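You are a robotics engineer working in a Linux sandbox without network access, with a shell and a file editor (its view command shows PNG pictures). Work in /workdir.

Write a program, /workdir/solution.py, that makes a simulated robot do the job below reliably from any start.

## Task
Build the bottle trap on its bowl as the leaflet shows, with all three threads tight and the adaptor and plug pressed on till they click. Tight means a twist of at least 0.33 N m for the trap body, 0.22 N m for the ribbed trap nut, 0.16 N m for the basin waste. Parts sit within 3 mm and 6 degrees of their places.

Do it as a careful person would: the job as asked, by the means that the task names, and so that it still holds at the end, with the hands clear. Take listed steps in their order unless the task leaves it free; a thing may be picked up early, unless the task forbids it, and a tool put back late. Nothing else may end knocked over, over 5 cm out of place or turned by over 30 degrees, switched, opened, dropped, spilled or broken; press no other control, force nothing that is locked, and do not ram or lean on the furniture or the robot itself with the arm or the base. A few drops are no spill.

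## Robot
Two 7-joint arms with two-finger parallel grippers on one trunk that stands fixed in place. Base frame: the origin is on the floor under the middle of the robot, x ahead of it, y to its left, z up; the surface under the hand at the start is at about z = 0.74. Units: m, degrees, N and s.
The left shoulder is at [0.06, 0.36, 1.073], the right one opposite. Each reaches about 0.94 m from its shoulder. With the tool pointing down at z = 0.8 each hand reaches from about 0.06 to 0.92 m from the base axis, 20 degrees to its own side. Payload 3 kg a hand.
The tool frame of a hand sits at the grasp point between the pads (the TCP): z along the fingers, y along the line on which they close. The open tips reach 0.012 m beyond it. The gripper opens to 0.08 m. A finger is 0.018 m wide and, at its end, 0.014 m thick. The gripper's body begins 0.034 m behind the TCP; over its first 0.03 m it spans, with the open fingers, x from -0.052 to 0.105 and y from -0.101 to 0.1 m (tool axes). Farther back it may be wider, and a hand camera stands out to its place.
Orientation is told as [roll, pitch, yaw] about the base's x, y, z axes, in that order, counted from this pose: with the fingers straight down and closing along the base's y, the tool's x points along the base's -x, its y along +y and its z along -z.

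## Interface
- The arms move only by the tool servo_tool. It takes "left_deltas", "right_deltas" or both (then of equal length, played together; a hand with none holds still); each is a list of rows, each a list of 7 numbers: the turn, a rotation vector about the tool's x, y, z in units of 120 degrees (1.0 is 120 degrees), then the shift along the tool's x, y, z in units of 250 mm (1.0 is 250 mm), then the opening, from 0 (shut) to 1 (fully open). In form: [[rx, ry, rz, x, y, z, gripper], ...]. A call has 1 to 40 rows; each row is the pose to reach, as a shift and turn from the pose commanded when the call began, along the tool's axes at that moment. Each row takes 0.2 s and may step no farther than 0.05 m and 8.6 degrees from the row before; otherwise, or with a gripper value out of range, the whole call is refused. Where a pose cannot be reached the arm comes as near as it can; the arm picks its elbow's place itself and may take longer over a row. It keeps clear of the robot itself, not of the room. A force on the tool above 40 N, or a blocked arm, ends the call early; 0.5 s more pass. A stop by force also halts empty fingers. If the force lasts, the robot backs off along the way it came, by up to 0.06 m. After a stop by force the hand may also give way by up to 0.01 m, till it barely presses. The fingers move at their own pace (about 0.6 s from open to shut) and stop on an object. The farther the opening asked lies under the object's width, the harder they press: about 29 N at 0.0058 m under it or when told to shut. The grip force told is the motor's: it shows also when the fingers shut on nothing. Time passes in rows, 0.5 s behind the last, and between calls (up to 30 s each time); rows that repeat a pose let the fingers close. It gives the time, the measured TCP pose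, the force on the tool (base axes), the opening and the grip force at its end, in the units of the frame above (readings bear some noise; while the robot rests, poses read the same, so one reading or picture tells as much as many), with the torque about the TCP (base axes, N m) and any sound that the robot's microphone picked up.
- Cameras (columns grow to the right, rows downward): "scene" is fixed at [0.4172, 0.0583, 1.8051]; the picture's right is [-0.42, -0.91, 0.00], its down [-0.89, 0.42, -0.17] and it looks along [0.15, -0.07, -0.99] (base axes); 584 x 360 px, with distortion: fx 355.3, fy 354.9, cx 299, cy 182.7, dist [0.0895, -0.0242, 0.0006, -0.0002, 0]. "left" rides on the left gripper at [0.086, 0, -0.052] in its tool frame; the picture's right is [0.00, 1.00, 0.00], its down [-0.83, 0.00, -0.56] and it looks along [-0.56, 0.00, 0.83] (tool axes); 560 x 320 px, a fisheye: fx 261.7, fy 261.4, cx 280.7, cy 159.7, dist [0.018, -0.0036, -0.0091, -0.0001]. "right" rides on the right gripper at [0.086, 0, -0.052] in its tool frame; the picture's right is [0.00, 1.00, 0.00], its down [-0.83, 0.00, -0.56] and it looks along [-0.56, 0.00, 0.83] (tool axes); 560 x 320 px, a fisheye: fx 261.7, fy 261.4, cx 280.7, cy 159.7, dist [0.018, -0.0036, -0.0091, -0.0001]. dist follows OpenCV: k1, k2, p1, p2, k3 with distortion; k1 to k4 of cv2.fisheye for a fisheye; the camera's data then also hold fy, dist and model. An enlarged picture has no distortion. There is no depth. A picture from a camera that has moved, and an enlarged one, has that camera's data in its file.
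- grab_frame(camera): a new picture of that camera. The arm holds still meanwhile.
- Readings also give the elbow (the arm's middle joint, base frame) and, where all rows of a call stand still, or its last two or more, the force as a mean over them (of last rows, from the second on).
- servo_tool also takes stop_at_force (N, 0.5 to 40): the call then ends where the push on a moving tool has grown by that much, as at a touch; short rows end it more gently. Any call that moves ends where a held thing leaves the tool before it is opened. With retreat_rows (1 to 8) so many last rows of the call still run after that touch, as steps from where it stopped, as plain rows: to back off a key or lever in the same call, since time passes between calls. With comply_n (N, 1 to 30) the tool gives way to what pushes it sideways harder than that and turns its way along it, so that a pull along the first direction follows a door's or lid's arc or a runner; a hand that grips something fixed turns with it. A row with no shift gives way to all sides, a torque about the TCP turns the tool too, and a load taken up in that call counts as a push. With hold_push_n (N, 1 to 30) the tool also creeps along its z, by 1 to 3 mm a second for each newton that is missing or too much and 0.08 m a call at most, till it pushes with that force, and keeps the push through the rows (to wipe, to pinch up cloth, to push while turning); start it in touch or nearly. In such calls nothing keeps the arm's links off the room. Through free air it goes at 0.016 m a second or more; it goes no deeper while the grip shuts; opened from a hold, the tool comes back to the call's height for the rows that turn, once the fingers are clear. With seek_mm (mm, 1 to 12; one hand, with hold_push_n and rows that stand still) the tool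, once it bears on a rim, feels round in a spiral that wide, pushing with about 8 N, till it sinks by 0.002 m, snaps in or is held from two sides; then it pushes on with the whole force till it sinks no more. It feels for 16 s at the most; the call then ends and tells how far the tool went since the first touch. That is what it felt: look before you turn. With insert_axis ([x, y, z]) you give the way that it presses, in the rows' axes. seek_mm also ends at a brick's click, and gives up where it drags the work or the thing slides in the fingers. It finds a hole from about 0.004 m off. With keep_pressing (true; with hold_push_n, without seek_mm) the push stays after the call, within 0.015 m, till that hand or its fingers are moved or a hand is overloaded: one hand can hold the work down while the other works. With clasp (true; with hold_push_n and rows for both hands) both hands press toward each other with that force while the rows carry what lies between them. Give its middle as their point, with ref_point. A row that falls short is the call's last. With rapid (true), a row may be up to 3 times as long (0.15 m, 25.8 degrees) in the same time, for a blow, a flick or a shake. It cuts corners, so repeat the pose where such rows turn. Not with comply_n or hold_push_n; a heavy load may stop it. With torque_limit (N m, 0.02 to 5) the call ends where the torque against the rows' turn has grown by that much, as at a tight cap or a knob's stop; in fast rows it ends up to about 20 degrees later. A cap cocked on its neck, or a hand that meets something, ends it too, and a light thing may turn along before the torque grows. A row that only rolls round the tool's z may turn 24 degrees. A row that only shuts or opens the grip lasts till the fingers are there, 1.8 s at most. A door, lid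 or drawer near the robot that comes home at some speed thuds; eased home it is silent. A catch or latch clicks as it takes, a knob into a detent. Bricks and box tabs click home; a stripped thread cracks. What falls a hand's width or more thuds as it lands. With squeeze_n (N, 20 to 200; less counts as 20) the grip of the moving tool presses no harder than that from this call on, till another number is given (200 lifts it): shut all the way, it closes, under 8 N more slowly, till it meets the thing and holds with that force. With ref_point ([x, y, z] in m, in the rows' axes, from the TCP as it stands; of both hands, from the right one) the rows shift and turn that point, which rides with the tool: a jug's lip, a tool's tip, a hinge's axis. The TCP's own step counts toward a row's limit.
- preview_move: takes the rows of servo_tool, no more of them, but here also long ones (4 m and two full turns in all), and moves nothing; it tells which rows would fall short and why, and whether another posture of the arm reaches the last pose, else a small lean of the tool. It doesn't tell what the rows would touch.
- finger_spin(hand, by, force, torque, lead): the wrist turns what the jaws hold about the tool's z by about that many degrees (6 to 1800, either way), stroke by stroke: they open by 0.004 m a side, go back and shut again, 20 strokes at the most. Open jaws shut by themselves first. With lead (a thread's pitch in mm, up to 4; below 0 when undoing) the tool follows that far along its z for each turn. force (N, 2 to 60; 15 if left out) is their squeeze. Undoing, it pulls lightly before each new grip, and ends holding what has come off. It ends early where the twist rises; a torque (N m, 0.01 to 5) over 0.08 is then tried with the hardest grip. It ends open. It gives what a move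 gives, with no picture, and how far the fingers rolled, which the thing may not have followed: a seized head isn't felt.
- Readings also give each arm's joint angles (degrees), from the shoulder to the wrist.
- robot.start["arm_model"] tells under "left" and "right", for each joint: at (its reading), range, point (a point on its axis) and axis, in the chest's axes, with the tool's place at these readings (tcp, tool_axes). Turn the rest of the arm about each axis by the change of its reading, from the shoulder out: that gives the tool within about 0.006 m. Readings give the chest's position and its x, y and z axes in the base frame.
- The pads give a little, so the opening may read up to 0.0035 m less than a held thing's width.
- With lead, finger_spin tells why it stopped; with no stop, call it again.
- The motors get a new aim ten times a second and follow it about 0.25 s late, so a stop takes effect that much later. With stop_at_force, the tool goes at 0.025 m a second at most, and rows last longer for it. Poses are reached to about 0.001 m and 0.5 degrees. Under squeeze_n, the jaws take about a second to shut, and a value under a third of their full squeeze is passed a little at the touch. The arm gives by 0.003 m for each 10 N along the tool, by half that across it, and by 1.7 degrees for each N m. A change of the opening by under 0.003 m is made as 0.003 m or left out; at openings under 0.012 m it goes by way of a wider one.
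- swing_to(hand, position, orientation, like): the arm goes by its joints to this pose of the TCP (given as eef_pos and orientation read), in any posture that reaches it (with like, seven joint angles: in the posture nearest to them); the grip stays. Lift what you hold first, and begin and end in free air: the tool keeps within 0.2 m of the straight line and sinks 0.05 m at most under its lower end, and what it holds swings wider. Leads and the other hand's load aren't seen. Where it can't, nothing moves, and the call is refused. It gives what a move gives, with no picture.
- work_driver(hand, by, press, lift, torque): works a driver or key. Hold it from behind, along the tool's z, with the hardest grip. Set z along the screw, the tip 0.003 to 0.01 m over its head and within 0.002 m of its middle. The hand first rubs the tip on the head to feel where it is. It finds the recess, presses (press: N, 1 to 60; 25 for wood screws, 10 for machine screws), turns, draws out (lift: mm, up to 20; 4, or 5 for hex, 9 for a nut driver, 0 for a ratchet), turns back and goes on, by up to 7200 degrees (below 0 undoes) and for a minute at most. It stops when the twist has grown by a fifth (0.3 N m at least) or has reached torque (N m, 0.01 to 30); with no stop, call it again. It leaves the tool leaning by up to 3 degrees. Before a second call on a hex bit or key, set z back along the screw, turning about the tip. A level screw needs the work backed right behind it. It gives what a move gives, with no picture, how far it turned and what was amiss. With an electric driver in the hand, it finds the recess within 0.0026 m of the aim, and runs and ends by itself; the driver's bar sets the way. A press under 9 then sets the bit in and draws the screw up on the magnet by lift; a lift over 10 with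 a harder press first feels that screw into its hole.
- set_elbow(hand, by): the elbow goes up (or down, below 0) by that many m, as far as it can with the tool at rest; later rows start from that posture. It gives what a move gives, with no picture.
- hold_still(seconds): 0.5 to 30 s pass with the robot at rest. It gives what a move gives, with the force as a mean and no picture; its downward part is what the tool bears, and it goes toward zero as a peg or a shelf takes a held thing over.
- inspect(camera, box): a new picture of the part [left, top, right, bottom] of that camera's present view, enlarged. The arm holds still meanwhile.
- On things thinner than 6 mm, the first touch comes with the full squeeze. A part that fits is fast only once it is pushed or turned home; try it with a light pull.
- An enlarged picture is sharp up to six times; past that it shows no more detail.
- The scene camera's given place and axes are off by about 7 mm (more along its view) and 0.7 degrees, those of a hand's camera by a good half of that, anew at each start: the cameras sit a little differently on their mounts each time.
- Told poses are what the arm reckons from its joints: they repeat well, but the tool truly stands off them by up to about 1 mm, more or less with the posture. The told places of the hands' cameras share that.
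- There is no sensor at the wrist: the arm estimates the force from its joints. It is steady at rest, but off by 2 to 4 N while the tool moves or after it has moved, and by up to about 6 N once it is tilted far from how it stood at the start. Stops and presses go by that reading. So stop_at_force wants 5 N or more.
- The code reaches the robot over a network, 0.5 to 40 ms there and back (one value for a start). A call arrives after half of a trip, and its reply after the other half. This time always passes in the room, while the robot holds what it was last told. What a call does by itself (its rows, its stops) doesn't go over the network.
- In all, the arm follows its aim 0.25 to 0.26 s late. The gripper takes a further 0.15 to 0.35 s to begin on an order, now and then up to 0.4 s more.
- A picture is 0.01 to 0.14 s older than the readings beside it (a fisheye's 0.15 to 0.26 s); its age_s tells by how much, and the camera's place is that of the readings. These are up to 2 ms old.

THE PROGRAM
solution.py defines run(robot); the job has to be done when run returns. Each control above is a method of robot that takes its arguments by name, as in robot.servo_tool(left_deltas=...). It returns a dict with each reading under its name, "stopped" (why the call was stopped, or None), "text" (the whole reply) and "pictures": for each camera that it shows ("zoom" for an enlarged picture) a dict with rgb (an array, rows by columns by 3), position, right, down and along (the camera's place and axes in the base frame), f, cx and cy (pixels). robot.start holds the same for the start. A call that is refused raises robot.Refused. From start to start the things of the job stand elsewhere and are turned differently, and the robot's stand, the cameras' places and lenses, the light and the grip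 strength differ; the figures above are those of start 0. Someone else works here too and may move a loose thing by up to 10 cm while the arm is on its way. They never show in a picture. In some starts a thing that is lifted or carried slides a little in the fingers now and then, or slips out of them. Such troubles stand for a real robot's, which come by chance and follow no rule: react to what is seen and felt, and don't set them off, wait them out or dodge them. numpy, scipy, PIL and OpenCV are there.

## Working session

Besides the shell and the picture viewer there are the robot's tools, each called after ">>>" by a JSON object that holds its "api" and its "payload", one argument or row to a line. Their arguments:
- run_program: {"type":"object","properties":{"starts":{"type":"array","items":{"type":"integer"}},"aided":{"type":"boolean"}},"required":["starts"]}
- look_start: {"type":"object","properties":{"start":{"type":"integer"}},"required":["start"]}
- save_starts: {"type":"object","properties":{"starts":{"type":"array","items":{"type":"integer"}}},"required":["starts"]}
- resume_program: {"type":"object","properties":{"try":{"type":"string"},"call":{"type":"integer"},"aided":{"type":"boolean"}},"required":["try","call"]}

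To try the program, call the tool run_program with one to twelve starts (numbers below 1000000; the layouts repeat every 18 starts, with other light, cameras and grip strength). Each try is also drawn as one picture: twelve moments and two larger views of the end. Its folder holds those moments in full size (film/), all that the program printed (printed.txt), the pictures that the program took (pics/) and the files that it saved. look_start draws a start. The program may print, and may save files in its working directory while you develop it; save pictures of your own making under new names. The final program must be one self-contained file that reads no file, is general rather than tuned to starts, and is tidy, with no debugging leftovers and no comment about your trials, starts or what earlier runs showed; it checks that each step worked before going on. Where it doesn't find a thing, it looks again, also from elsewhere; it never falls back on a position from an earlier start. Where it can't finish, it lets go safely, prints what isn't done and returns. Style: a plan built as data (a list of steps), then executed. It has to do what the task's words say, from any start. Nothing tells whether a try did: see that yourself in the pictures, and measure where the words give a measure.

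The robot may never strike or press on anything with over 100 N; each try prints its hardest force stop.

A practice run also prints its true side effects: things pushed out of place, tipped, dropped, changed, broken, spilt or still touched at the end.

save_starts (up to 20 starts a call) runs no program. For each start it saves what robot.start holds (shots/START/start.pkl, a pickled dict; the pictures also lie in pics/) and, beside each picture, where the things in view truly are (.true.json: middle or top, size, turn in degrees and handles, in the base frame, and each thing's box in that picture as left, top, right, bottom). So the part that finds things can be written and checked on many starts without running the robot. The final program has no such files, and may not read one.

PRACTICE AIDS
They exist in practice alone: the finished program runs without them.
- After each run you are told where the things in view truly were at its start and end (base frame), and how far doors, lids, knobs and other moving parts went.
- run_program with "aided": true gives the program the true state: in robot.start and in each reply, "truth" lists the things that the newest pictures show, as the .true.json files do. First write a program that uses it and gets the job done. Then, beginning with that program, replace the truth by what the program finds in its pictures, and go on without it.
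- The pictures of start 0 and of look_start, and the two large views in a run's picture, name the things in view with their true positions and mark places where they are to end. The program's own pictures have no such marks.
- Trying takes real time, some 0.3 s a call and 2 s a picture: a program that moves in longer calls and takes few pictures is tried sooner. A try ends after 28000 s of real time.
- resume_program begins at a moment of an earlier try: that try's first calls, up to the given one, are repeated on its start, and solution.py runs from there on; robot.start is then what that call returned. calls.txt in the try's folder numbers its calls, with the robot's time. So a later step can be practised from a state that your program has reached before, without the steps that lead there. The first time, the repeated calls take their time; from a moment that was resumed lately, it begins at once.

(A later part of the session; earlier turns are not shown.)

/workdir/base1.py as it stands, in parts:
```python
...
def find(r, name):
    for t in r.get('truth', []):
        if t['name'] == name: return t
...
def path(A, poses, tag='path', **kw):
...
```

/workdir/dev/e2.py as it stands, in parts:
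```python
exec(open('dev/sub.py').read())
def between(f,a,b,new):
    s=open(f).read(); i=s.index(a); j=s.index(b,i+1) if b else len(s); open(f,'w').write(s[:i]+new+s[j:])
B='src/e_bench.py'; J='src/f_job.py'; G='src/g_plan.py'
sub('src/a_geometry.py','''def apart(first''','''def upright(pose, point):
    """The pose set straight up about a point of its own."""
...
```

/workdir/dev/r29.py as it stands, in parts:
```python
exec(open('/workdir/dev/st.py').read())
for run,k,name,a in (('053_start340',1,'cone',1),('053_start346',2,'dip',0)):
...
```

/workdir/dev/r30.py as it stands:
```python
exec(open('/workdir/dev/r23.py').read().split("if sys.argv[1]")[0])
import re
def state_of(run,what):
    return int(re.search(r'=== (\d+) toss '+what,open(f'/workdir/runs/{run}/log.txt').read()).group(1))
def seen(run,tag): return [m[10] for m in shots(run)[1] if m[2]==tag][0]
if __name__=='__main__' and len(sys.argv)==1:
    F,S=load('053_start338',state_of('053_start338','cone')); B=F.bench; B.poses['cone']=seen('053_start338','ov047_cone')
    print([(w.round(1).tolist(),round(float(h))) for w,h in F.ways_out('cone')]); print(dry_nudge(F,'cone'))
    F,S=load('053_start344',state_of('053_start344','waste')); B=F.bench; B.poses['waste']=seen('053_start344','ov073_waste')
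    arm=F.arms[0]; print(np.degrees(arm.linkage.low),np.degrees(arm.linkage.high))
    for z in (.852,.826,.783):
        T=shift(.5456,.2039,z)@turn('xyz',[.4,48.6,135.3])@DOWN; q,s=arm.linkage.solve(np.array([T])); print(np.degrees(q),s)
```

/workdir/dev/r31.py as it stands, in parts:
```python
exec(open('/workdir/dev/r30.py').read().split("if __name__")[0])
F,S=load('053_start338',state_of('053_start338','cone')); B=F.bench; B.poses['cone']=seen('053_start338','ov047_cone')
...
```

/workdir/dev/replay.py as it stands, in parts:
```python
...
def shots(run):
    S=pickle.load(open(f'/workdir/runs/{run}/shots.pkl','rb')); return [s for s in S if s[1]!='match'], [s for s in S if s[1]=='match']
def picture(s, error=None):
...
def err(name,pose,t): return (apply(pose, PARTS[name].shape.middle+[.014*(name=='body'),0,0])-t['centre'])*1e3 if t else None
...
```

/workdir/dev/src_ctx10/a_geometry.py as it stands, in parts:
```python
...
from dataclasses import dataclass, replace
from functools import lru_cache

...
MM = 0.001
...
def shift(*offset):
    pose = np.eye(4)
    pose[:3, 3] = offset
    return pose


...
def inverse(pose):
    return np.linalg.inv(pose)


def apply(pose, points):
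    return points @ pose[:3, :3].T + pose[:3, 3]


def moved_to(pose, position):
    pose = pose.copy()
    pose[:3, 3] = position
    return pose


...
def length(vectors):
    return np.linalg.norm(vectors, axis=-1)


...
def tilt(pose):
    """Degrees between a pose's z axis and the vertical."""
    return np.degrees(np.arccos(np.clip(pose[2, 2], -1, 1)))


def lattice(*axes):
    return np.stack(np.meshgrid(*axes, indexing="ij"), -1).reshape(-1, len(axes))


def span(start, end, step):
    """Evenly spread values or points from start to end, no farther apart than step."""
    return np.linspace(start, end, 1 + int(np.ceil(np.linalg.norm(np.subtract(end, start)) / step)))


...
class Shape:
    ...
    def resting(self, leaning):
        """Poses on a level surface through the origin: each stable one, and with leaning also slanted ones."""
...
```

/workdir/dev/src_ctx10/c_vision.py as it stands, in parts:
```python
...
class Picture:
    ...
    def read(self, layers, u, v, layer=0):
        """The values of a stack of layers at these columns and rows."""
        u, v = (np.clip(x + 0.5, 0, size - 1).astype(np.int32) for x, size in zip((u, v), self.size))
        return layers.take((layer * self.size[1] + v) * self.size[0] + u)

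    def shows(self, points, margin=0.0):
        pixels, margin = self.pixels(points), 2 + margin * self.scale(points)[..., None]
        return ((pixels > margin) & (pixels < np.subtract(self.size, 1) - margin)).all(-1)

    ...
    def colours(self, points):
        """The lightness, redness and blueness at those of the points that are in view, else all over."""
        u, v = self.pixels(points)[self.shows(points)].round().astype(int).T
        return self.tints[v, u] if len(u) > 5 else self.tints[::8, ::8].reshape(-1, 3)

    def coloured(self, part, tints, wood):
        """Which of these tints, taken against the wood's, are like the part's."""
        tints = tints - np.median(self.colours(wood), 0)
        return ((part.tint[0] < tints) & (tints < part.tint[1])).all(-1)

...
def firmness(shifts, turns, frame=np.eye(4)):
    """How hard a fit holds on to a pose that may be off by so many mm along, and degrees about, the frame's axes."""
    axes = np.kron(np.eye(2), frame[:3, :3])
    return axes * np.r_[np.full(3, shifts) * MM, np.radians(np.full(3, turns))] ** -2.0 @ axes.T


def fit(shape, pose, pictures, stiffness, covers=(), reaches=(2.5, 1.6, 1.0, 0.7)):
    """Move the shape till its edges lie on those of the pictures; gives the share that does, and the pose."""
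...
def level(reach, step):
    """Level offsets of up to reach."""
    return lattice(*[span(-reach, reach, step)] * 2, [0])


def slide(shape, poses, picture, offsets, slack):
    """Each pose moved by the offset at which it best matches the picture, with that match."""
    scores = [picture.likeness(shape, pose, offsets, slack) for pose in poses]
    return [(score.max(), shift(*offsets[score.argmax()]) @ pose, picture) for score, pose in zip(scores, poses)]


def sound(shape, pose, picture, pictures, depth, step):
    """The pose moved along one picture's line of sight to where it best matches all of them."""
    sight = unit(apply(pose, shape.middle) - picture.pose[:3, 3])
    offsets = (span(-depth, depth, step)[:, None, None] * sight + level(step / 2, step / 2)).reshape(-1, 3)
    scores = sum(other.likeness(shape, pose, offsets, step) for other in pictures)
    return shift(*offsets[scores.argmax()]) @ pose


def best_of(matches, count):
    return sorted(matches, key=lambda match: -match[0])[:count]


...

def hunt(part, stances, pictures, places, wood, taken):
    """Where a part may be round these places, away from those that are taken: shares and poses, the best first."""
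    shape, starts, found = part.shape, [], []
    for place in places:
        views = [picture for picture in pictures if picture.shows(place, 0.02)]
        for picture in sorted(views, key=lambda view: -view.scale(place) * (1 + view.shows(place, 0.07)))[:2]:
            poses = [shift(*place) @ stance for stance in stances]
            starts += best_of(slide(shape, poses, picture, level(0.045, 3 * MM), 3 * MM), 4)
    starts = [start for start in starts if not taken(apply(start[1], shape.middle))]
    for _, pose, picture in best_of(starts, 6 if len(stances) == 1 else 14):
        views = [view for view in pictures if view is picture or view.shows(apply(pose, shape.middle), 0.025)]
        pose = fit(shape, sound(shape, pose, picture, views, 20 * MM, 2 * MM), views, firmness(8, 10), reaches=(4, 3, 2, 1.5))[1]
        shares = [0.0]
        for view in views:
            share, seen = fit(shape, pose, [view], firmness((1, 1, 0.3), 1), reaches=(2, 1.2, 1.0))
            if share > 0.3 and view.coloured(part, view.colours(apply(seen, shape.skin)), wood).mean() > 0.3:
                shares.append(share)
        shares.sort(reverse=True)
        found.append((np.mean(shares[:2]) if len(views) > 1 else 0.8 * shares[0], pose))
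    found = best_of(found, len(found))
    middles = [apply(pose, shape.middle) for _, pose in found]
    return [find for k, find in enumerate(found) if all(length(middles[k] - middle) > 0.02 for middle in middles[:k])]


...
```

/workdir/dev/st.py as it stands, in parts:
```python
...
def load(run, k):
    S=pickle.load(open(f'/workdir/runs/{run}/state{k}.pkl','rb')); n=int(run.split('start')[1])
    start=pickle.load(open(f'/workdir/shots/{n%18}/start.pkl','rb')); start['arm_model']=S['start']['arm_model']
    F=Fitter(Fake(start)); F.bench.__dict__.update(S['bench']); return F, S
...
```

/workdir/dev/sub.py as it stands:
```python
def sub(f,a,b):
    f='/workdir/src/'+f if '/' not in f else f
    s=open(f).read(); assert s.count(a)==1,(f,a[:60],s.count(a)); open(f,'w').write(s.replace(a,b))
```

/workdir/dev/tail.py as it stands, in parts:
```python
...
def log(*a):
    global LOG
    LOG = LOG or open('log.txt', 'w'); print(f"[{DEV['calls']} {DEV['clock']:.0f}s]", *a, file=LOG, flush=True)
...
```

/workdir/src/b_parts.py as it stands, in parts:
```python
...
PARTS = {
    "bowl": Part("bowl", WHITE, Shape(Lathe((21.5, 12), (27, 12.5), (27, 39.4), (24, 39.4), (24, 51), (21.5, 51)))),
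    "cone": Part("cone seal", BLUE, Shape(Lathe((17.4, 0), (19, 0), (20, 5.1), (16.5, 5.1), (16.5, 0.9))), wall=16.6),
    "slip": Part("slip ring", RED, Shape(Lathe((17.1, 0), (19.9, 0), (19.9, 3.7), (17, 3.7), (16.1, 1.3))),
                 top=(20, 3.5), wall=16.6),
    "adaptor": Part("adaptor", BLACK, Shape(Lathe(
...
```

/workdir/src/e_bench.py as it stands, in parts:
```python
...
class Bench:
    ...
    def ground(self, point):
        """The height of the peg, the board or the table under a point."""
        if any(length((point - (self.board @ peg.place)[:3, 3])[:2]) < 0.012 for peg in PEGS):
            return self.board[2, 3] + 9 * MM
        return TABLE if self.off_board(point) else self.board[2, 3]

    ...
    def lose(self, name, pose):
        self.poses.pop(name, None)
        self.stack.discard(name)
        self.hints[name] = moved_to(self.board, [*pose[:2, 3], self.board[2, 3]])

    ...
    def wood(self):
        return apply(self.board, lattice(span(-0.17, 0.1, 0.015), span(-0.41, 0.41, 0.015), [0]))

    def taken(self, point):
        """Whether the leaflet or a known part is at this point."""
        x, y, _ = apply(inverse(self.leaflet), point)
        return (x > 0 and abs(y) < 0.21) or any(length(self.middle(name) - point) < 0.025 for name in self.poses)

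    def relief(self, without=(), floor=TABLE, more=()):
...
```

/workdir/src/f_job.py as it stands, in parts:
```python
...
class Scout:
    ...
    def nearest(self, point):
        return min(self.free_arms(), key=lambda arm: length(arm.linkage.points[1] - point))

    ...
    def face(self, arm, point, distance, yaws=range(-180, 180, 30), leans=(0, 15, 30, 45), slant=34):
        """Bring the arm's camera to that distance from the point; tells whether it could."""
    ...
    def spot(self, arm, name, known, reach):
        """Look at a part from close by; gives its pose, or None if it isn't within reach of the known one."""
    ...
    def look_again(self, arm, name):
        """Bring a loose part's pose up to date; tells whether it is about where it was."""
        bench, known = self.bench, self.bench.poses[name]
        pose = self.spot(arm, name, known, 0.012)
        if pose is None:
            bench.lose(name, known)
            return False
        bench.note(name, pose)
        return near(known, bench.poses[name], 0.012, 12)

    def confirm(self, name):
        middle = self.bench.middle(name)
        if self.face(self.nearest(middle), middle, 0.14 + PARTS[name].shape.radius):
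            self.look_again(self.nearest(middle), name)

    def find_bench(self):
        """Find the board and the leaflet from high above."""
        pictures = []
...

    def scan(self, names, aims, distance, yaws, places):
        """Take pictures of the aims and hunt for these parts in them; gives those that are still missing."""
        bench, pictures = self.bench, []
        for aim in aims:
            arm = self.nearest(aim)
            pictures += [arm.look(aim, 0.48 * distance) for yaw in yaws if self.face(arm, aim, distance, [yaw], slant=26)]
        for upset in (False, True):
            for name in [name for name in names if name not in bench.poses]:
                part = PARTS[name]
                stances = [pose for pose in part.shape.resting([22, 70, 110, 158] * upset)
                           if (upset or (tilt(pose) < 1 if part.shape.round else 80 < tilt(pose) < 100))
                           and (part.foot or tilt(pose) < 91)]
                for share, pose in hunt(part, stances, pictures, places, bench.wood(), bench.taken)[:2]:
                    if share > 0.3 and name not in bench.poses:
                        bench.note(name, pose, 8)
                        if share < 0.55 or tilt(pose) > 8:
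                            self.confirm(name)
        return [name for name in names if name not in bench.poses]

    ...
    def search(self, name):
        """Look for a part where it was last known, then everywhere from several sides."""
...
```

```bash
cd /workdir && cat > dev/r33.py <<'E'
import re,glob,numpy as np
rows=[];ov=[]
for f in sorted(glob.glob('runs/0[3-5]*_start*/log.txt')):
    if int(f[5:8])<38: continue
    for l in open(f):
        m=re.search(r'hunt (\w+) x(\d+) ([\d.]+) \d+s err \[(.*?)\] tilt (\d+)/(\d+)',l)
        if m: rows.append((f[5:17],m[1],int(m[2]),float(m[3]),np.array(m[4].split(),float),int(m[5]),int(m[6])))
        m=re.search(r'(ov\d+)_(\w+) share ([\d.]+) moved \[.*?\] err \[(.*?)\] tilt (\d+)/(\d+)',l)
        if m: ov.append((f[5:17],m[1],m[2],float(m[3]),np.array(m[4].split(),float),int(m[5]),int(m[6])))
print(len(rows),len(ov))
for r in rows:
    if r[3]>.3 and r[4][2]<-7: print(r)
print()
for r in ov:
    if r[3]>.5 and r[4][2]<-5 and r[2]!='bowl': print(r)
E
python3 dev/r33.py | cut -c1-150
```

```text
1139 5934
('040_start230', 'pipe', 49, 0.38, array([251.7, -59.5, -26.3]), 91, 96)
('040_start230', 'pipe', 49, 0.42, array([255.8,  94.9, -29.2]), 89, 96)
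('040_start230', 'pipe', 49, 0.4, array([259.7,  96.5, -30.6]), 92, 96)
('040_start230', 'pipe', 49, 0.38, array([259.9,  98.5, -29.7]), 90, 96)
('044_start243', 'nut', 1, 0.73, array([-0.1, -1.8, -7.1]), 2, 0)
('044_start252', 'seal', 1, 0.31, array([ -22.1, -245.1,  -28. ]), 8, 39)
('047_start322', 'nut', 1, 0.69, array([ 2. ,  4.3, -7.3]), 4, 0)
('053_start336', 'plug', 1, 0.55, array([  0.7,  -1.7, -22.7]), 0, 180)
('053_start336', 'plug', 1, 0.56, array([  1. ,  -1.5, -22.4]), 1, 180)
('053_start337', 'cone', 1, 0.35, array([  4. ,   5.9, -18.9]), 6, 25)
('053_start338', 'dip', 1, 0.33, array([  1.3,  -3. , -15.8]), 3, 180)
('053_start341', 'plug', 1, 0.57, array([  0.1,  -0.7, -21.5]), 0, 180)
('053_start341', 'plug', 1, 0.56, array([  0.3,  -0.9, -21.9]), 1, 180)
('053_start341', 'plug', 1, 0.57, array([  0.2,  -0.8, -21.4]), 1, 180)
('053_start343', 'plug', 1, 0.37, array([-104.6,  -71.1,  -10.5]), 5, 49)
('053_start344', 'plug', 1, 0.57, array([  1.3,  -0.1, -24.3]), 1, 180)
('053_start344', 'plug', 1, 0.56, array([  0.4,  -0.9, -23.8]), 2, 180)
('053_start344', 'plug', 1, 0.58, array([  0. ,  -1.4, -23.6]), 1, 180)

('040_start230', 'ov036', 'pipe', 0.7, array([273.1,  89.5, -38.6]), 90, 96)
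('040_start230', 'ov037', 'pipe', 0.58, array([271.6,  92.3, -35.1]), 94, 96)
('040_start230', 'ov038', 'pipe', 0.67, array([258.7,  98.3, -25.8]), 88, 96)
('042_start230', 'ov037', 'pipe', 0.93, array([ 0.7, -0.8, -6.8]), 1, 0)
('044_start243', 'ov054', 'pipe', 0.86, array([-0.5, -2. , -6.6]), 0, 0)
('044_start245', 'ov054', 'pipe', 0.9, array([ 0.9, -3. , -6. ]), 3, 0)
('044_start246', 'ov058', 'pipe', 0.84, array([ 0.2, -1.3, -6.3]), 1, 0)
('044_start248', 'ov058', 'pipe', 0.85, array([ 0.6, -2. , -6.2]), 1, 0)
('044_start252', 'ov042', 'seal', 0.66, array([ -18.9, -244.3,  -30.7]), 7, 39)
('053_start336', 'ov076', 'plug', 0.56, array([ -3.6,   0.2, -16.1]), 5, 180)
('053_start336', 'ov077', 'plug', 0.64, array([ -0.5,  -1. , -20.6]), 2, 180)
('053_start336', 'ov078', 'plug', 0.54, array([-7.1,  3.7, -9.9]), 2, 180)
('053_start336', 'ov080', 'plug', 0.6, array([ -0.9,  -0.2, -20.7]), 3, 180)
('053_start336', 'ov081', 'plug', 0.55, array([ -0.4,   5.1, -13.4]), 6, 180)
('053_start336', 'ov082', 'plug', 0.63, array([  0.9,  -0.6, -21.8]), 2, 180)
('053_start336', 'ov083', 'plug', 0.56, array([ 4.9,  7.2, -9.7]), 2, 180)
('053_start336', 'ov084', 'plug', 0.54, array([ -4.4,  -0.7, -14. ]), 5, 180)
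('053_start336', 'ov085', 'plug', 0.65, array([  2.4,  -0.5, -21.4]), 2, 180)
('053_start336', 'ov086', 'plug', 0.54, array([10.4,  0. , -9.6]), 2, 180)
('053_start341', 'ov028', 'plug', 0.51, array([-2.2, -9. , -9.2]), 3, 180)
('053_start341', 'ov029', 'plug', 0.56, array([  0.1,   3.4, -16.8]), 5, 180)
('053_start341', 'ov030', 'plug', 0.68, array([ -0.1,   0.1, -22.2]), 0, 180)
('053_start341', 'ov032', 'plug', 0.56, array([ -0.5,   3.7, -16.5]), 5, 180)
('053_start341', 'ov033', 'plug', 0.69, array([ -0.3,  -0.2, -22.4]), 0, 180)
('053_start341', 'ov034', 'plug', 0.61, array([ -0.1,  -0.1, -21.9]), 0, 180)
('053_start344', 'ov042', 'plug', 0.67, array([ -1.3,  -0. , -20.5]), 2, 180)
('053_start344', 'ov043', 'plug', 0.67, array([ -1.5,  -0.1, -20.6]), 2, 180)
('053_start344', 'ov044', 'plug', 0.69, array([ -1.7,  -0.8, -20.2]), 2, 180)
```

```bash
cd /workdir && cp -r src dev/src_ctx11 && cat > /tmp/e1.py <<'E'
exec(open('dev/sub.py').read())
sub('c_vision.py','''def hunt(part, stances, pictures, places, wood, taken):
    """Where a part may be round these places, away from those that are taken: shares and poses, the best first."""
''','''def spread(shape, matches, count, crowd):
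    """So many of the best matches, with no more than crowd of them at any one spot."""
    kept, middles = [], []
    for found in best_of(matches, len(matches)):
        middle = apply(found[1], shape.middle)
        if len(kept) < count and sum(length(middle - other) < 0.02 for other in middles) < crowd:
            kept.append(found)
            middles.append(middle)
    return kept


def hunt(part, stances, pictures, places, wood, possible):
    """Where a part may be round these places: shares and possible poses, the best first."""
''')
sub('c_vision.py','''            starts += best_of(slide(shape, poses, picture, level(0.045, 3 * MM), 3 * MM), 4)
    starts = [start for start in starts if not taken(apply(start[1], shape.middle))]
    for _, pose, picture in best_of(starts, 6 if len(stances) == 1 else 14):
''','''            starts += spread(shape, slide(shape, poses, picture, level(0.045, 3 * MM), 3 * MM), 8, 4)
    for _, pose, picture in spread(shape, [start for start in starts if possible(start[1])], 6 if len(stances) == 1 else 24, 8):
''')
sub('c_vision.py','''    found = best_of(found, len(found))
    middles = [apply(pose, shape.middle) for _, pose in found]
    return [find for k, find in enumerate(found) if all(length(middles[k] - middle) > 0.02 for middle in middles[:k])]
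''','''    return spread(shape, [find for find in found if possible(find[1])], 2, 1)
''')
sub('e_bench.py','''    def taken(self, point):
        """Whether the leaflet or a known part is at this point."""
        x, y, _ = apply(inverse(self.leaflet), point)
        return (x > 0 and abs(y) < 0.21) or any(length(self.middle(name) - point) < 0.025 for name in self.poses)
''','''    def sunken(self, name, pose):
        """Whether a part at this pose would be deep in the wood."""
        skin, middle = apply(pose, PARTS[name].shape.skin), apply(pose, PARTS[name].shape.middle)
        lowest = skin[skin[:, 2].argmin()]
        return lowest[2] < min(self.ground(lowest), self.ground(middle)) - 9 * MM

    def possible(self, name, pose):
        """Whether a part can be at this pose: not in the wood, the leaflet or another part that it could be taken for."""
        part, middle = PARTS[name], apply(pose, PARTS[name].shape.middle)
        x, y, _ = apply(inverse(self.leaflet), middle)
        rivals = [other for other in self.poses
                  if other != name and (PARTS[other].tint == part.tint or not (part.wall or PARTS[other].wall))]
        return not ((x > 0 and abs(y) < 0.21) or any(length(self.middle(other) - middle) < 0.025 for other in rivals)
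                    or self.sunken(name, pose))
''')
sub('f_job.py','''        if pose is None:
            bench.lose(name, known)
            return False
''','''        if pose is None or bench.sunken(name, pose):
            bench.lose(name, known)
            return False
''')
sub('f_job.py','''    def confirm(self, name):
        middle = self.bench.middle(name)
        if self.face(self.nearest(middle), middle, 0.14 + PARTS[name].shape.radius):
            self.look_again(self.nearest(middle), name)
''','''    def confirm(self, name):
        bench, middle = self.bench, self.bench.middle(name)
        if self.face(self.nearest(middle), middle, 0.14 + PARTS[name].shape.radius):
            self.look_again(self.nearest(middle), name)
        if name in bench.poses and not bench.possible(name, bench.poses[name]):
            del bench.poses[name]
''')
sub('f_job.py','''    def scan(self, names, aims, distance, yaws, places):
        """Take pictures of the aims and hunt for these parts in them; gives those that are still missing."""
''','''    def scan(self, names, aims, distance, yaws, places):
        """Take pictures of the aims and hunt for these parts in them; gives those that are still missing.
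        One that has never been seen is first taken to stand as parts are laid out."""
''')
sub('f_job.py','''            for name in [name for name in names if name not in bench.poses]:
''','''            for name in [name for name in names if name not in bench.poses and (upset or name not in bench.hints)]:
''')
sub('f_job.py','''hunt(part, stances, pictures, places, bench.wood(), bench.taken)[:2]:''','''hunt(part, stances, pictures, places, bench.wood(), partial(bench.possible, name)):''')
sub('a_geometry.py','from functools import lru_cache','from functools import lru_cache, partial')
E
python3 /tmp/e1.py && cat > dev/r34.py <<'E'
# regression of searches: python3 dev/r34.py half
exec(open('/workdir/dev/st.py').read())
import re,os
cases=[]
for f in sorted(glob.glob('runs/0[45]*_start*/log.txt')):
    run=f.split('/')[1]
    if int(run[:3]) not in (44,47,50,53) or not os.path.exists(f'runs/{run}/shots.pkl'): continue
    step=0; last=None; prev={}
    for l in open(f):
        m=re.search(r'=== (\d+) ',l)
        if m: step=int(m[1])
        m=re.search(r'\[(\d+) .*hunt (\w+) x(\d+) ([\d.]+) \d+s err \[(.*?)\] tilt (\d+)/(\d+) true \[(.*?)\]',l)
        if m and step>0:
            key=(m[2],m[8])
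            if key in prev: continue
            prev[key]=1; cases.append((run,step,int(m[1]),m[2],np.array(m[8].split(),float)*MM,int(m[7])))
half=int(sys.argv[1]); cache={}
for run,step,c,name,true,tl in cases[half::2]:
    if run not in cache: cache={run:shots(run)[0]}
    P=[s for s in cache[run] if s[0]<=c]; sel=P[-2:]
    if any(s[2]['position'][2]>1.12 for s in sel): continue
    F,S=load(run,step); B=F.bench; B.poses.pop(name,None); part=PARTS[name]; pics=[picture(s) for s in sel]
    aim=np.mean([p.pose[:3,3]+p.pose[:3,2]*(B.board[2,3]-p.pose[2,3])/p.pose[2,2] for p in pics],0)
    places=apply(moved_to(B.board,aim),lattice(*[span(-0.135,0.135,0.09)]*2,[0]))
    st=[p for p in part.shape.resting([22,70,110,158]) if part.foot or tilt(p)<91]; t0=time.process_time()
    f=hunt(part,st,pics,places,B.wood(),partial(B.possible,name))
    print(run,c,name,'tilt',tl,'seen',sum(p.shows(true,.02) for p in pics),'off',round(length((true-aim)[:2])*1e3),[(round(float(s),2),err(name,p,dict(centre=true)).round().tolist(),round(tilt(p))) for s,p in f],round(time.process_time()-t0),flush=True)
E
(OMP_NUM_THREADS=1 python3 dev/r34.py 0 > /tmp/h0.txt 2>&1 &  OMP_NUM_THREADS=1 python3 dev/r34.py 1 > /tmp/h1.txt 2>&1; wait); sort /tmp/h0.txt /tmp/h1.txt | sed 's/_start/_/; s/\.0//g' | cut -c1-140
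```

```text
044_244 315 adaptor tilt 0 seen [2] off 102 [(0.65, [0, -1, -3], 2), (0, [-70, 156, 29], 81)] 5
044_247 82 dip tilt 0 seen [2] off 133 [(0.84, [-1, -1, -1], 0), (0, [178, 0, -7], 118)] 5
044_251 81 dip tilt 0 seen [2] off 82 [(0.76, [0, -0, -1], 1), (0, [63, 52, -16], 66)] 6
044_252 78 seal tilt 39 seen [2] off 33 [(0.29, [2, 3, -11], 74), (0, [0, 116, 1], 90)] 3
047_314 121 body tilt 0 seen [2] off 36 [(0.6, [0, -0, -2], 0), (0.31, [188, 64, 3], 152)] 21
047_314 95 body tilt 92 seen [2] off 70 [(0.59, [-0, -1, -2], 91), (0, [13, 7, -3], 113)] 23
047_318 274 waste tilt 0 seen [2] off 67 [(0.74, [0, -1, -2], 1), (0.19, [2, -1, 23], 162)] 4
047_320 119 dip tilt 0 seen [2] off 73 [(0.8, [1, 0, 0], 0), (0.27, [-2, -1, 21], 160)] 5
047_321 167 cone tilt 26 seen [2] off 37 [(0.87, [1, 2, -4], 25), (0, [102, 61, 3], 72)] 2
047_323 261 waste tilt 0 seen [2] off 60 [(0.75, [1, -1, 1], 0), (0.21, [20, 14, 6], 66)] 5
047_323 330 plug tilt 49 seen [2] off 49 [(0.6, [0, 0, 0], 49), (0.5, [106, -178, 4], 49)] 4
050_328 104 dip tilt 0 seen [2] off 109 [(0.73, [0, -0, -0], 0), (0, [-90, 36, 3], 109)] 6
050_328 132 body tilt 91 seen [2] off 121 [(0.38, [-0, -0, -5], 92), (0, [-267, -59, 28], 21)] 11
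050_328 147 body tilt 110 seen [2] off 118 [(0.52, [-1, 0, -0], 110), (0, [19, -66, 30], 179)] 13
050_330 122 body tilt 91 seen [2] off 132 [(0.48, [1, 1, -2], 91), (0, [9, 70, 17], 90)] 13
050_330 132 body tilt 92 seen [2] off 55 [(0.6, [-0, 0, -2], 91), (0, [-12, 17, 19], 109)] 13
050_330 142 body tilt 92 seen [2] off 80 [(0.64, [-1, 1, -2], 91), (0, [-6, -5, 19], 156)] 11
050_330 152 body tilt 92 seen [2] off 45 [(0.6, [-0, 1, -2], 92), (0, [-0, 4, 28], 24)] 11
050_330 163 body tilt 92 seen [2] off 63 [(0.64, [0, 1, -2], 92), (0, [235, 70, 24], 88)] 13
050_330 173 body tilt 91 seen [2] off 82 [(0.65, [-0, 0, -1], 92), (0, [156, 78, 3], 92)] 18
050_330 184 body tilt 91 seen [2] off 974 [(0, [-850, -215, 760], 92), (0, [-847, -213, 743], 92)] 15
050_334 298 waste tilt 0 seen [2] off 78 [(0.73, [-0, -0, 0], 0), (0.26, [15, 12, 13], 69)] 4
050_334 367 plug tilt 49 seen [2] off 70 [(0.65, [-0, 1, -0], 49), (0.35, [142, -97, -12], 49)] 4
050_335 70 seal tilt 16 seen [2] off 47 [(0.71, [0, -0, -3], 16), (0, [-75, -136, 4], 91)] 3
053_336 104 seal tilt 0 seen [2] off 109 [(0.95, [1, -1, -4], 2), (0.22, [-24, 65, 5], 3)] 3
053_336 132 nut tilt 18 seen [2] off 34 [(0.79, [1, -3, -2], 18), (0.53, [57, -171, 28], 72)] 4
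053_336 161 waste tilt 161 seen [2] off 158 [(0.71, [1, -1, -2], 161), (0.31, [274, -94, 2], 75)] 5
053_336 205 cone tilt 26 seen [2] off 114 [(0.87, [0, -0, -3], 26), (0, [224, 33, -8], 21)] 2
053_336 241 body tilt 91 seen [2] off 90 [(0.57, [-0, -0, -3], 91), (0.28, [191, 88, 2], 113)] 11
053_336 272 dip tilt 0 seen [2] off 79 [(0.8, [0, -1, -1], 0), (0.41, [123, -47, -2], 78)] 6
053_336 294 plug tilt 49 seen [2] off 60 [(0.66, [0, -2, -1], 48), (0.49, [108, -89, -6], 55)] 4
053_336 308 plug tilt 180 seen [2] off 93 [(0.74, [0, -2, -2], 179), (0.48, [171, -152, -21], 49)] 4
053_336 345 plug tilt 180 seen [2] off 50 [(0.76, [1, -1, -2], 179), (0.48, [167, -125, -19], 50)] 4
053_336 368 slip tilt 0 seen [2] off 65 [(0.83, [1, -3, -2], 2), (0, [149, -171, 1], 73)] 3
053_336 414 adaptor tilt 80 seen [0] off 609 [(0.21, [356, 265, 773], 81), (0, [391, 330, 767], 81)] 5
053_336 67 pipe tilt 0 seen [2] off 92 [(0.8, [0, -2, -1], 1), (0.47, [179, -108, -16], 93)] 3
053_337 123 cone tilt 25 seen [2] off 51 [(0.92, [-0, 1, -0], 27), (0, [64, -90, 16], 22)] 2
053_337 143 cone tilt 0 seen [2] off 76 [(0.95, [0, 1, -1], 1), (0, [-38, -33, 1], 25)] 2
053_337 174 adaptor tilt 0 seen [2] off 81 [(0.73, [0, 1, -1], 0), (0, [66, 138, 15], 112)] 5
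053_337 200 dip tilt 0 seen [2] off 59 [(0.85, [0, 1, -0], 0), (0.42, [81, 2, -4], 121)] 6
053_337 229 nut tilt 0 seen [2] off 91 [(0.84, [-0, 0, -0], 0), (0.34, [245, 151, 22], 90)] 4
053_337 64 body tilt 91 seen [2] off 33 [(0.58, [0, 0, -1], 92), (0.2, [146, -24, 13], 157)] 13
053_338 119 adaptor tilt 0 seen [2] off 71 [(0.72, [1, -1, -0], 1), (0, [26, 88, 9], 111)] 4
053_338 155 seal tilt 4 seen [2] off 71 [(0.82, [2, 0, -1], 4), (0, [83, -167, 24], 71)] 3
053_338 264 cone tilt 67 seen [2] off 109 [(0.67, [1, -0, 1], 68), (0, [-25, 24, 10], 26)] 2
053_338 372 pipe tilt 0 seen [2] off 30 [(0.9, [1, -0, -0], 0), (0.26, [142, -131, -24], 90)] 3
053_338 385 pipe tilt 0 seen [2] off 41 [(0.95, [2, -2, -1], 2), (0.19, [18, 10, -21], 69)] 2
053_338 412 waste tilt 0 seen [2] off 67 [(0.74, [1, 0, 0], 0), (0.28, [17, 9, 14], 68)] 5
053_338 453 body tilt 91 seen [0] off 936 [(0, [736, 611, 769], 22), (0, [734, 572, 767], 156)] 11
053_338 555 dip tilt 180 seen [2] off 135 [(0.78, [1, -0, 0], 179), (0, [56, -62, 13], 27)] 5
053_338 58 nut tilt 0 seen [2] off 38 [(0.81, [2, -0, 0], 0), (0, [34, 142, 20], 66)] 4
053_338 599 plug tilt 49 seen [2] off 100 [(0.65, [0, 0, -2], 48), (0.26, [15, -121, -5], 48)] 4
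053_338 85 slip tilt 24 seen [2] off 42 [(0.63, [1, 0, 1], 26), (0, [11, -84, 9], 19)] 2
053_339 110 cone tilt 0 seen [2] off 63 [(0.47, [-1, -1, 1], 2), (0, [122, 103, 10], 3)] 2
053_339 191 seal tilt 6 seen [2] off 110 [(0.88, [-0, -1, -1], 5), (0.3, [-28, 59, 3], 6)] 3
053_339 219 slip tilt 0 seen [2] off 62 [(0.76, [-0, -1, -2], 4), (0, [-100, 44, -8], 5)] 2
053_339 64 adaptor tilt 0 seen [2] off 117 [(0.6, [1, -0, -1], 1), (0, [-26, 92, 0], 158)] 5
053_339 95 cone tilt 0 seen [2] off 115 [(0.91, [1, -0, 1], 1), (0, [131, 248, 12], 2)] 2
053_340 60 cone tilt 0 seen [2] off 102 [(0.94, [0, 1, 0], 2), (0, [-25, -36, 2], 24)] 2
053_341 105 adaptor tilt 0 seen [2] off 113 [(0.68, [-0, -0, -0], 1), (0, [14, 55, 1], 161)] 5
053_341 135 nut tilt 0 seen [2] off 112 [(0.8, [0, -0, -0], 2), (0.6, [292, -219, 1], 90)] 4
053_341 166 cone tilt 0 seen [2] off 67 [(0.97, [-1, -0, 1], 1), (0, [-50, -66, 8], 1)] 2
053_341 196 dip tilt 0 seen [2] off 19 [(0.84, [-0, -1, 0], 2), (0, [53, 26, 21], 111)] 5
053_341 225 pipe tilt 0 seen [2] off 108 [(0.86, [0, -0, 0], 0), (0, [-122, -12, 13], 22)] 3
053_341 61 plug tilt 180 seen [2] off 63 [(0.72, [0, -1, -0], 180), (0.53, [61, -92, 7], 49)] 4
053_342 102 seal tilt 17 seen [2] off 100 [(0.81, [0, -1, -3], 17), (0.29, [-11, -9, 19], 63)] 3
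053_342 134 plug tilt 55 seen [2] off 87 [] 4
053_342 65 adaptor tilt 0 seen [2] off 72 [(0.71, [-1, -1, -2], 0), (0, [-82, 93, 2], 160)] 4
053_343 136 plug tilt 49 seen [2] off 107 [(0.59, [0, 1, -2], 49), (0.34, [154, -123, -3], 53)] 4
053_343 63 dip tilt 0 seen [2] off 93 [(0.75, [-0, 0, 0], 0), (0.16, [-74, -69, -2], 72)] 5
053_343 92 body tilt 91 seen [2] off 47 [(0.58, [0, -0, -2], 91), (0.19, [84, 57, 10], 155)] 10
053_344 131 seal tilt 180 seen [2] off 146 [(0.86, [0, 0, -4], 1), (0, [83, -247, 9], 0)] 3
053_344 162 plug tilt 180 seen [2] off 102 [(0.7, [1, -0, -4], 180), (0.35, [38, -68, -10], 49)] 4
053_344 173 plug tilt 180 seen [2] off 41 [(0.76, [-0, -1, -3], 179), (0.28, [37, -54, 9], 65)] 4
053_344 202 pipe tilt 0 seen [2] off 103 [(0.88, [-1, 0, -1], 0), (0.16, [-54, -79, 10], 23)] 3
053_344 229 nut tilt 0 seen [2] off 13 [(0.8, [-2, -1, -2], 1), (0.34, [55, -95, 23], 120)] 5
053_344 272 body tilt 92 seen [2] off 109 [(0.7, [-2, -1, -3], 91), (0.21, [158, 161, 3], 156)] 12
053_344 303 slip tilt 11 seen [2] off 81 [(0.82, [0, 0, -2], 12), (0.31, [-13, -6, 17], 75)] 3
053_344 333 waste tilt 79 seen [2] off 101 [(0.54, [0, 0, -3], 79), (0.21, [190, -198, 8], 110)] 5
053_344 379 dip tilt 180 seen [2] off 34 [(0.75, [-1, -0, -2], 180), (0, [-113, -181, -9], 73)] 6
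053_344 420 adaptor tilt 0 seen [2] off 104 [(0.69, [-1, -0, -2], 0), (0, [131, 74, 3], 174)] 5
053_344 66 cone tilt 25 seen [2] off 112 [(0.86, [-1, -1, -2], 26), (0, [-11, 180, 9], 14)] 2
053_345 111 body tilt 92 seen [2] off 63 [(0.57, [0, -0, -1], 92), (0.16, [-40, -12, 22], 1)] 11
053_345 143 adaptor tilt 0 seen [2] off 86 [(0.69, [-0, -1, -1], 0), (0.18, [-155, 1, 1], 156)] 4
053_345 154 adaptor tilt 0 seen [2] off 41 [(0.7, [0, -0, -1], 1), (0.18, [-85, 4, 6], 26)] 4
053_345 63 plug tilt 49 seen [2] off 84 [(0.59, [0, -1, -1], 48), (0, [163, 36, -1], 53)] 4
053_346 62 plug tilt 49 seen [2] off 80 [(0.68, [1, 1, -0], 48), (0.34, [104, -131, -3], 54)] 4
053_346 96 dip tilt 0 seen [2] off 83 [(0.78, [0, -0, -0], 1), (0.17, [-35, 0, 7], 105)] 5
053_347 115 body tilt 91 seen [1] off 176 [(0.31, [-1, 1, -1], 77), (0.25, [126, 226, 21], 159)] 11
053_347 157 slip tilt 12 seen [2] off 64 [(0.71, [-1, -0, 1], 14), (0, [77, -185, -5], 71)] 2
053_347 192 cone tilt 7 seen [2] off 88 [(0.93, [-1, -1, -1], 8), (0, [-55, 65, 17], 16)] 2
053_347 225 pipe tilt 0 seen [2] off 76 [(0.8, [-0, -0, -0], 1), (0.47, [149, -134, -18], 90)] 2
053_347 237 pipe tilt 90 seen [2] off 41 [(0.76, [-0, 0, 1], 89), (0.44, [192, 56, -8], 91)] 3
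053_347 275 seal tilt 39 seen [2] off 93 [(0, [79, -173, 13], 19), (0, [86, -205, -7], 0)] 3
053_347 286 pipe tilt 90 seen [2] off 46 [(0.71, [0, -0, 0], 90), (0.29, [238, -73, -12], 90)] 3
053_347 61 nut tilt 0 seen [2] off 34 [(0.74, [-1, 0, -2], 1), (0.29, [89, 82, 30], 109)] 4
053_347 87 adaptor tilt 0 seen [2] off 73 [(0.71, [-1, -0, -2], 0), (0.19, [-36, 95, 7], 160)] 4
```

```bash
cd /workdir && cat > dev/r32.py <<'E'
exec(open('/workdir/dev/r30.py').read().split("if __name__")[0])
run='053_start342'
P,M=shots(run); F,S=load(run,state_of(run,'plug')); B=F.bench
sel=[s for s in P if 131<=s[0]<=134]
B.lose('plug',shift(.609,.2147,.87))
pics=[picture(s) for s in sel]; part=PARTS['plug']; sh=part.shape; t=dict(centre=[.614,.254,.768])
hint=B.hints['plug']; places=apply(hint, lattice(*[span(-0.135, 0.135, 0.09)] * 2, [0]))
st=sh.resting([22,70,110,158])
for place in places:
    if length((place-t['centre'])[:2])<.08:
      for pic in [p for p in pics if p.shows(place,.02)]:
        r=slide(sh,[shift(*place)@s for s in st],pic,level(.045,3*MM),3*MM)
        print(place*1e3,[(round(float(s),2),err('plug',p,t).round()[:2].tolist(),round(tilt(p))) for s,p,_ in spread(sh,r,8,4)[::2]])
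        print('   true', [(round(float(s),2),err('plug',p,t).round()[:2].tolist(),round(tilt(p))) for s,p,_ in best_of([x for x in r if length(err('plug',x[1],t))<12],2)])
E
python3 dev/r32.py
```

```text
[541.7 282.4 752. ] [(0.76, [-48.0, -2.0], 22), (0.74, [-48.0, 4.0], 22), (0.33, [-27.0, -5.0], 70), (0.29, [-27.0, -5.0], 70)]
   true []
[541.7 282.4 752. ] [(0.68, [-48.0, -17.0], 0), (0.67, [-45.0, -17.0], 22), (0.41, [-33.0, -11.0], 110), (0.39, [-57.0, -17.0], 110)]
   true []
[609.  214.7 752. ] [(0.76, [-41.0, 3.0], 22), (0.73, [-50.0, 3.0], 22), (0.44, [-2.0, -0.0], 50), (0.41, [-8.0, -0.0], 70)]
   true [(0.44, [-2.0, -0.0], 50), (0.44, [-2.0, -0.0], 50)]
[609.  214.7 752. ] [(0.71, [-47.0, -18.0], 22), (0.68, [-44.0, -15.0], 22), (0.43, [1.0, -3.0], 50), (0.41, [19.0, -0.0], 110)]
   true [(0.43, [1.0, -3.0], 50), (0.43, [-5.0, -6.0], 70)]
[609.2 282.2 752. ] [(0.78, [-41.0, 1.0], 22), (0.71, [-50.0, 1.0], 22), (0.5, [1.0, 1.0], 50), (0.46, [-11.0, 1.0], 70)]
   true [(0.5, [1.0, 1.0], 50), (0.49, [-2.0, -2.0], 50)]
[609.2 282.2 752. ] [(0.71, [-50.0, -17.0], 0), (0.67, [-47.0, -17.0], 22), (0.43, [1.0, -2.0], 50), (0.4, [-2.0, -5.0], 70)]
   true [(0.43, [1.0, -2.0], 50), (0.4, [-2.0, -5.0], 70)]
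[676.5 214.5 752. ] [(0.37, [107.0, -84.0], 22), (0.37, [20.0, 3.0], 110), (0.35, [104.0, -84.0], 22), (0.27, [20.0, 6.0], 110)]
   true []
[676.5 214.5 752. ] [(0.47, [104.0, 6.0], 22), (0.42, [107.0, 3.0], 110), (0.38, [17.0, -0.0], 110), (0.24, [98.0, -84.0], 50)]
   true []
[676.7 282.  752. ] [(0.37, [108.0, 22.0], 22), (0.34, [108.0, 25.0], 110), (0.33, [108.0, 25.0], 22), (0.3, [18.0, -2.0], 110)]
   true []
[676.7 282.  752. ] [(0.48, [105.0, 7.0], 22), (0.44, [108.0, 7.0], 0), (0.39, [24.0, 70.0], 110), (0.35, [33.0, 70.0], 22)]
   true []
```

```bash
cd /workdir && cat >> dev/r32.py <<'E'
print()
starts=[]
for place in places:
    for pic in [p for p in pics if p.shows(place,.02)]:
        starts+=spread(sh,slide(sh,[shift(*place)@s for s in st],pic,level(.045,3*MM),3*MM),8,4)
for sc,pose,pic in spread(sh,[s for s in starts if B.possible('plug',s[1])],40,8):
    p2=fit(sh,sound(sh,pose,pic,pics,20*MM,2*MM),pics,firmness(8,10),reaches=(4,3,2,1.5))[1]
    o=[]
    for v in pics:
        share,seen_=fit(sh,p2,[v],firmness((1,1,.3),1),reaches=(2,1.2,1.)); o.append((round(float(share),2),round(float(v.coloured(part,v.colours(apply(seen_,sh.skin)),B.wood()).mean()),2)))
    print(round(sc,2),err('plug',pose,t).round(),round(tilt(pose)),err('plug',p2,t).round(),round(tilt(p2)),o)
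E
python3 dev/r32.py | tail -41
```

```text
0.8 [ -67. -149.    2.] 22 [ -65. -150.  -25.] 5 [(0.54, 0.16), (0.61, 0.11)]
0.79 [ -67. -146.    2.] 22 [ -62. -147.  -21.] 14 [(0.28, 0.14), (0.59, 0.12)]
0.79 [ -67. -147.    2.] 22 [ -65. -148.  -22.] 9 [(0.51, 0.13), (0.66, 0.12)]
0.79 [ -67. -146.    2.] 22 [ -61. -146.  -22.] 18 [(0.32, 0.13), (0.55, 0.1)]
0.79 [ -67. -147.    2.] 22 [ -65. -146.  -20.] 10 [(0.51, 0.15), (0.54, 0.11)]
0.79 [ -67. -149.    2.] 22 [ -62. -148.  -20.] 15 [(0.25, 0.14), (0.6, 0.17)]
0.79 [ -70. -147.    1.] 0 [ -65. -148.  -22.] 8 [(0.49, 0.13), (0.6, 0.11)]
0.78 [-41.   1.   2.] 22 [-40.  -6. -25.] 8 [(0.74, 0.0), (0.55, 0.0)]
0.77 [ -61. -153.   -0.] 50 [ -59. -153.  -16.] 44 [(0.25, 0.1), (0.48, 0.12)]
0.76 [-41.   3.   2.] 22 [-41.  -2. -17.] 19 [(0.48, 0.0), (0.32, 0.0)]
0.76 [-48.  -2.   2.] 22 [-43.  -7. -21.] 11 [(0.5, 0.0), (0.63, 0.0)]
0.75 [-45.   1.   1.] 0 [-42.  -7. -22.] 12 [(0.5, 0.0), (0.48, 0.0)]
0.74 [-48.   3.   2.] 22 [-45.  -4. -21.] 17 [(0.57, 0.0), (0.39, 0.0)]
0.74 [-48.   4.   2.] 22 [-45.  -3. -20.] 17 [(0.5, 0.0), (0.38, 0.0)]
0.73 [-47.  -3.   2.] 22 [-42.  -7. -20.] 18 [(0.55, 0.0), (0.39, 0.0)]
0.73 [-48.  -3.   2.] 22 [-42.  -7. -21.] 11 [(0.55, 0.0), (0.62, 0.0)]
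0.71 [ -67. -131.    1.] 0 [ -65. -148.  -23.] 5 [(0.52, 0.16), (0.43, 0.09)]
0.71 [-47. -18.   2.] 22 [-42.  -7. -21.] 12 [(0.46, 0.0), (0.58, 0.0)]
0.71 [-50. -17.   1.] 0 [-42.  -7. -22.] 2 [(0.62, 0.0), (0.72, 0.0)]
0.7 [-48. -18.   2.] 22 [-43.  -8. -20.] 11 [(0.53, 0.0), (0.49, 0.0)]
0.7 [-48. -18.   2.] 22 [-42.  -8. -21.] 12 [(0.46, 0.0), (0.51, 0.0)]
0.69 [-51. -18.   2.] 22 [-43.  -7. -21.] 11 [(0.51, 0.0), (0.57, 0.0)]
0.6 [ 37. 138.  -0.] 50 [ 34. 129.  10.] 47 [(0.0, 0.0), (0.43, 0.0)]
0.58 [ 39. 137.  -0.] 50 [ 36. 129.  10.] 46 [(0.0, 0.0), (0.47, 0.0)]
0.54 [172. -55.  -0.] 50 [176. -53.  -3.] 48 [(0.36, 0.0), (0.13, 0.0)]
0.54 [112. 137.  -0.] 50 [124. 152. -15.] 46 [(0.0, 0.07), (0.52, 0.0)]
0.51 [175. -62.  -0.] 50 [180. -72.  -5.] 48 [(0.36, 0.0), (0.17, 0.0)]
0.51 [ -67. -122.   13.] 110 [ -67. -131.   -3.] 108 [(0.47, 0.23), (0.0, 0.04)]
0.5 [34. 81.  8.] 158 [44. 94. -7.] 159 [(0.32, 0.0), (0.24, 0.0)]
0.5 [ 1.  1. -0.] 50 [ 0. -2. -2.] 55 [(0.57, 0.3), (0.45, 0.45)]
0.49 [175. -95.  -0.] 50 [196. -96. -18.] 49 [(0.35, 0.0), (0.16, 0.0)]
0.49 [-2. -2. -0.] 50 [-0. -2. -2.] 55 [(0.57, 0.3), (0.46, 0.45)]
0.48 [160. -92.  -0.] 50 [159. -90.   1.] 45 [(0.09, 0.0), (0.22, 0.0)]
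0.48 [169.  37.  13.] 110 [162.  34.  19.] 108 [(0.0, 0.0), (0.36, 0.58)]
0.48 [105.   7.   2.] 22 [115.  14. -10.] 21 [(0.08, 0.19), (0.31, 0.1)]
0.48 [37. 84.  8.] 158 [44. 94. -7.] 159 [(0.3, 0.0), (0.23, 0.0)]
0.48 [31. 78.  2.] 22 [ 41.  89. -13.] 21 [(0.25, 0.0), (0.23, 0.0)]
0.48 [ -11. -201.    6.] 70 [  -7. -214.   -9.] 71 [(0.32, 0.0), (0.1, 0.0)]
0.47 [ -70. -119.   13.] 110 [ -67. -131.   -3.] 108 [(0.46, 0.22), (0.0, 0.04)]
0.47 [175. -74.  -0.] 50 [188. -71. -12.] 50 [(0.21, 0.0), (0.15, 0.0)]
```

```bash
cd /workdir && cat > /tmp/e2.py <<'E'
exec(open('dev/sub.py').read())
sub('c_vision.py','''    shape, starts, found = part.shape, [], []
    for place in places:
''','''    shape, starts, found = part.shape, [], []

    def colouring(picture, pose):
        return picture.coloured(part, picture.colours(apply(pose, shape.skin)), wood).mean()

    for place in places:
''')
sub('c_vision.py','''    for _, pose, picture in spread(shape, [start for start in starts if possible(start[1])], 6 if len(stances) == 1 else 24, 8):
''','''    starts = [(score + min(colouring(picture, pose), 0.3), pose, picture) for score, pose, picture in starts if possible(pose)]
    for _, pose, picture in spread(shape, starts, 6 if len(stances) == 1 else 24, 8):
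''')
sub('c_vision.py','''            if share > 0.3 and view.coloured(part, view.colours(apply(seen, shape.skin)), wood).mean() > 0.3:''','''            if share > 0.3 and colouring(view, seen) > 0.3:''')
E
python3 /tmp/e2.py; sort /tmp/h0.txt /tmp/h1.txt > /tmp/hA.txt
(OMP_NUM_THREADS=1 python3 dev/r34.py 0 > /tmp/h0.txt 2>&1 &  OMP_NUM_THREADS=1 python3 dev/r34.py 1 > /tmp/h1.txt 2>&1; wait); sort /tmp/h0.txt /tmp/h1.txt > /tmp/hB.txt
diff <(sed 's/), (.*//; s/\] [0-9]*$//' /tmp/hA.txt) <(sed 's/), (.*//; s/\] [0-9]*$//' /tmp/hB.txt) | grep '^[<>]' | sed 's/_start/_/; s/\.0//g' | cut -c1-120; ls dev/*.py | tr '\n' ' '
```

```text
< 050_330 173 body tilt 91 seen [2] off 82 [(0.65, [-0, 0, -1], 92
< 050_330 184 body tilt 91 seen [2] off 974 [(0, [-850, -215, 760], 92
> 050_330 173 body tilt 91 seen [2] off 82 [(0.65, [0, 0, -1], 92
> 050_330 184 body tilt 91 seen [2] off 974 [(0.16, [-716, -290, 742], 89
< 053_338 453 body tilt 91 seen [0] off 936 [(0, [736, 611, 769], 22
> 053_338 453 body tilt 91 seen [0] off 936 [(0, [734, 572, 767], 156
< 053_342 134 plug tilt 55 seen [2] off 87 [
> 053_342 134 plug tilt 55 seen [2] off 87 [(0.39, [197, -152, -5], 45
< 053_347 115 body tilt 91 seen [1] off 176 [(0.31, [-1, 1, -1], 77
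> 053_347 115 body tilt 91 seen [1] off 176 [(0.38, [172, 215, 9], 65
< 053_347 275 seal tilt 39 seen [2] off 93 [(0, [79, -173, 13], 19
> 053_347 275 seal tilt 39 seen [2] off 93 [(0.42, [-28, -12, 7], 93
dev/bundle.py dev/data.py dev/e1.py dev/e2.py dev/env.py dev/geo0.py dev/geo1.py dev/geo2.py dev/kin.py dev/plan18.py dev/r1.py dev/r10.py dev/r11.py dev/r12.py dev/r13.py dev/r14.py dev/r15.py dev/r16.py dev/r17.py dev/r18.py dev/r19.py dev/r2.py dev/r20.py dev/r21.py dev/r22.py dev/r23.py dev/r24.py dev/r25.py dev/r26.py dev/r27.py dev/r28.py dev/r29.py dev/r3.py dev/r30.py dev/r31.py dev/r32.py dev/r33.py dev/r34.py dev/r4.py dev/r5.py dev/r6.py dev/r7.py dev/r8.py dev/r9.py dev/replay.py dev/slips.py dev/st.py dev/sub.py dev/t1.py dev/t2.py dev/t3.py dev/t4.py dev/t5.py dev/t6.py dev/t7.py dev/t8.py dev/t_kin.py dev/tail.py 
```

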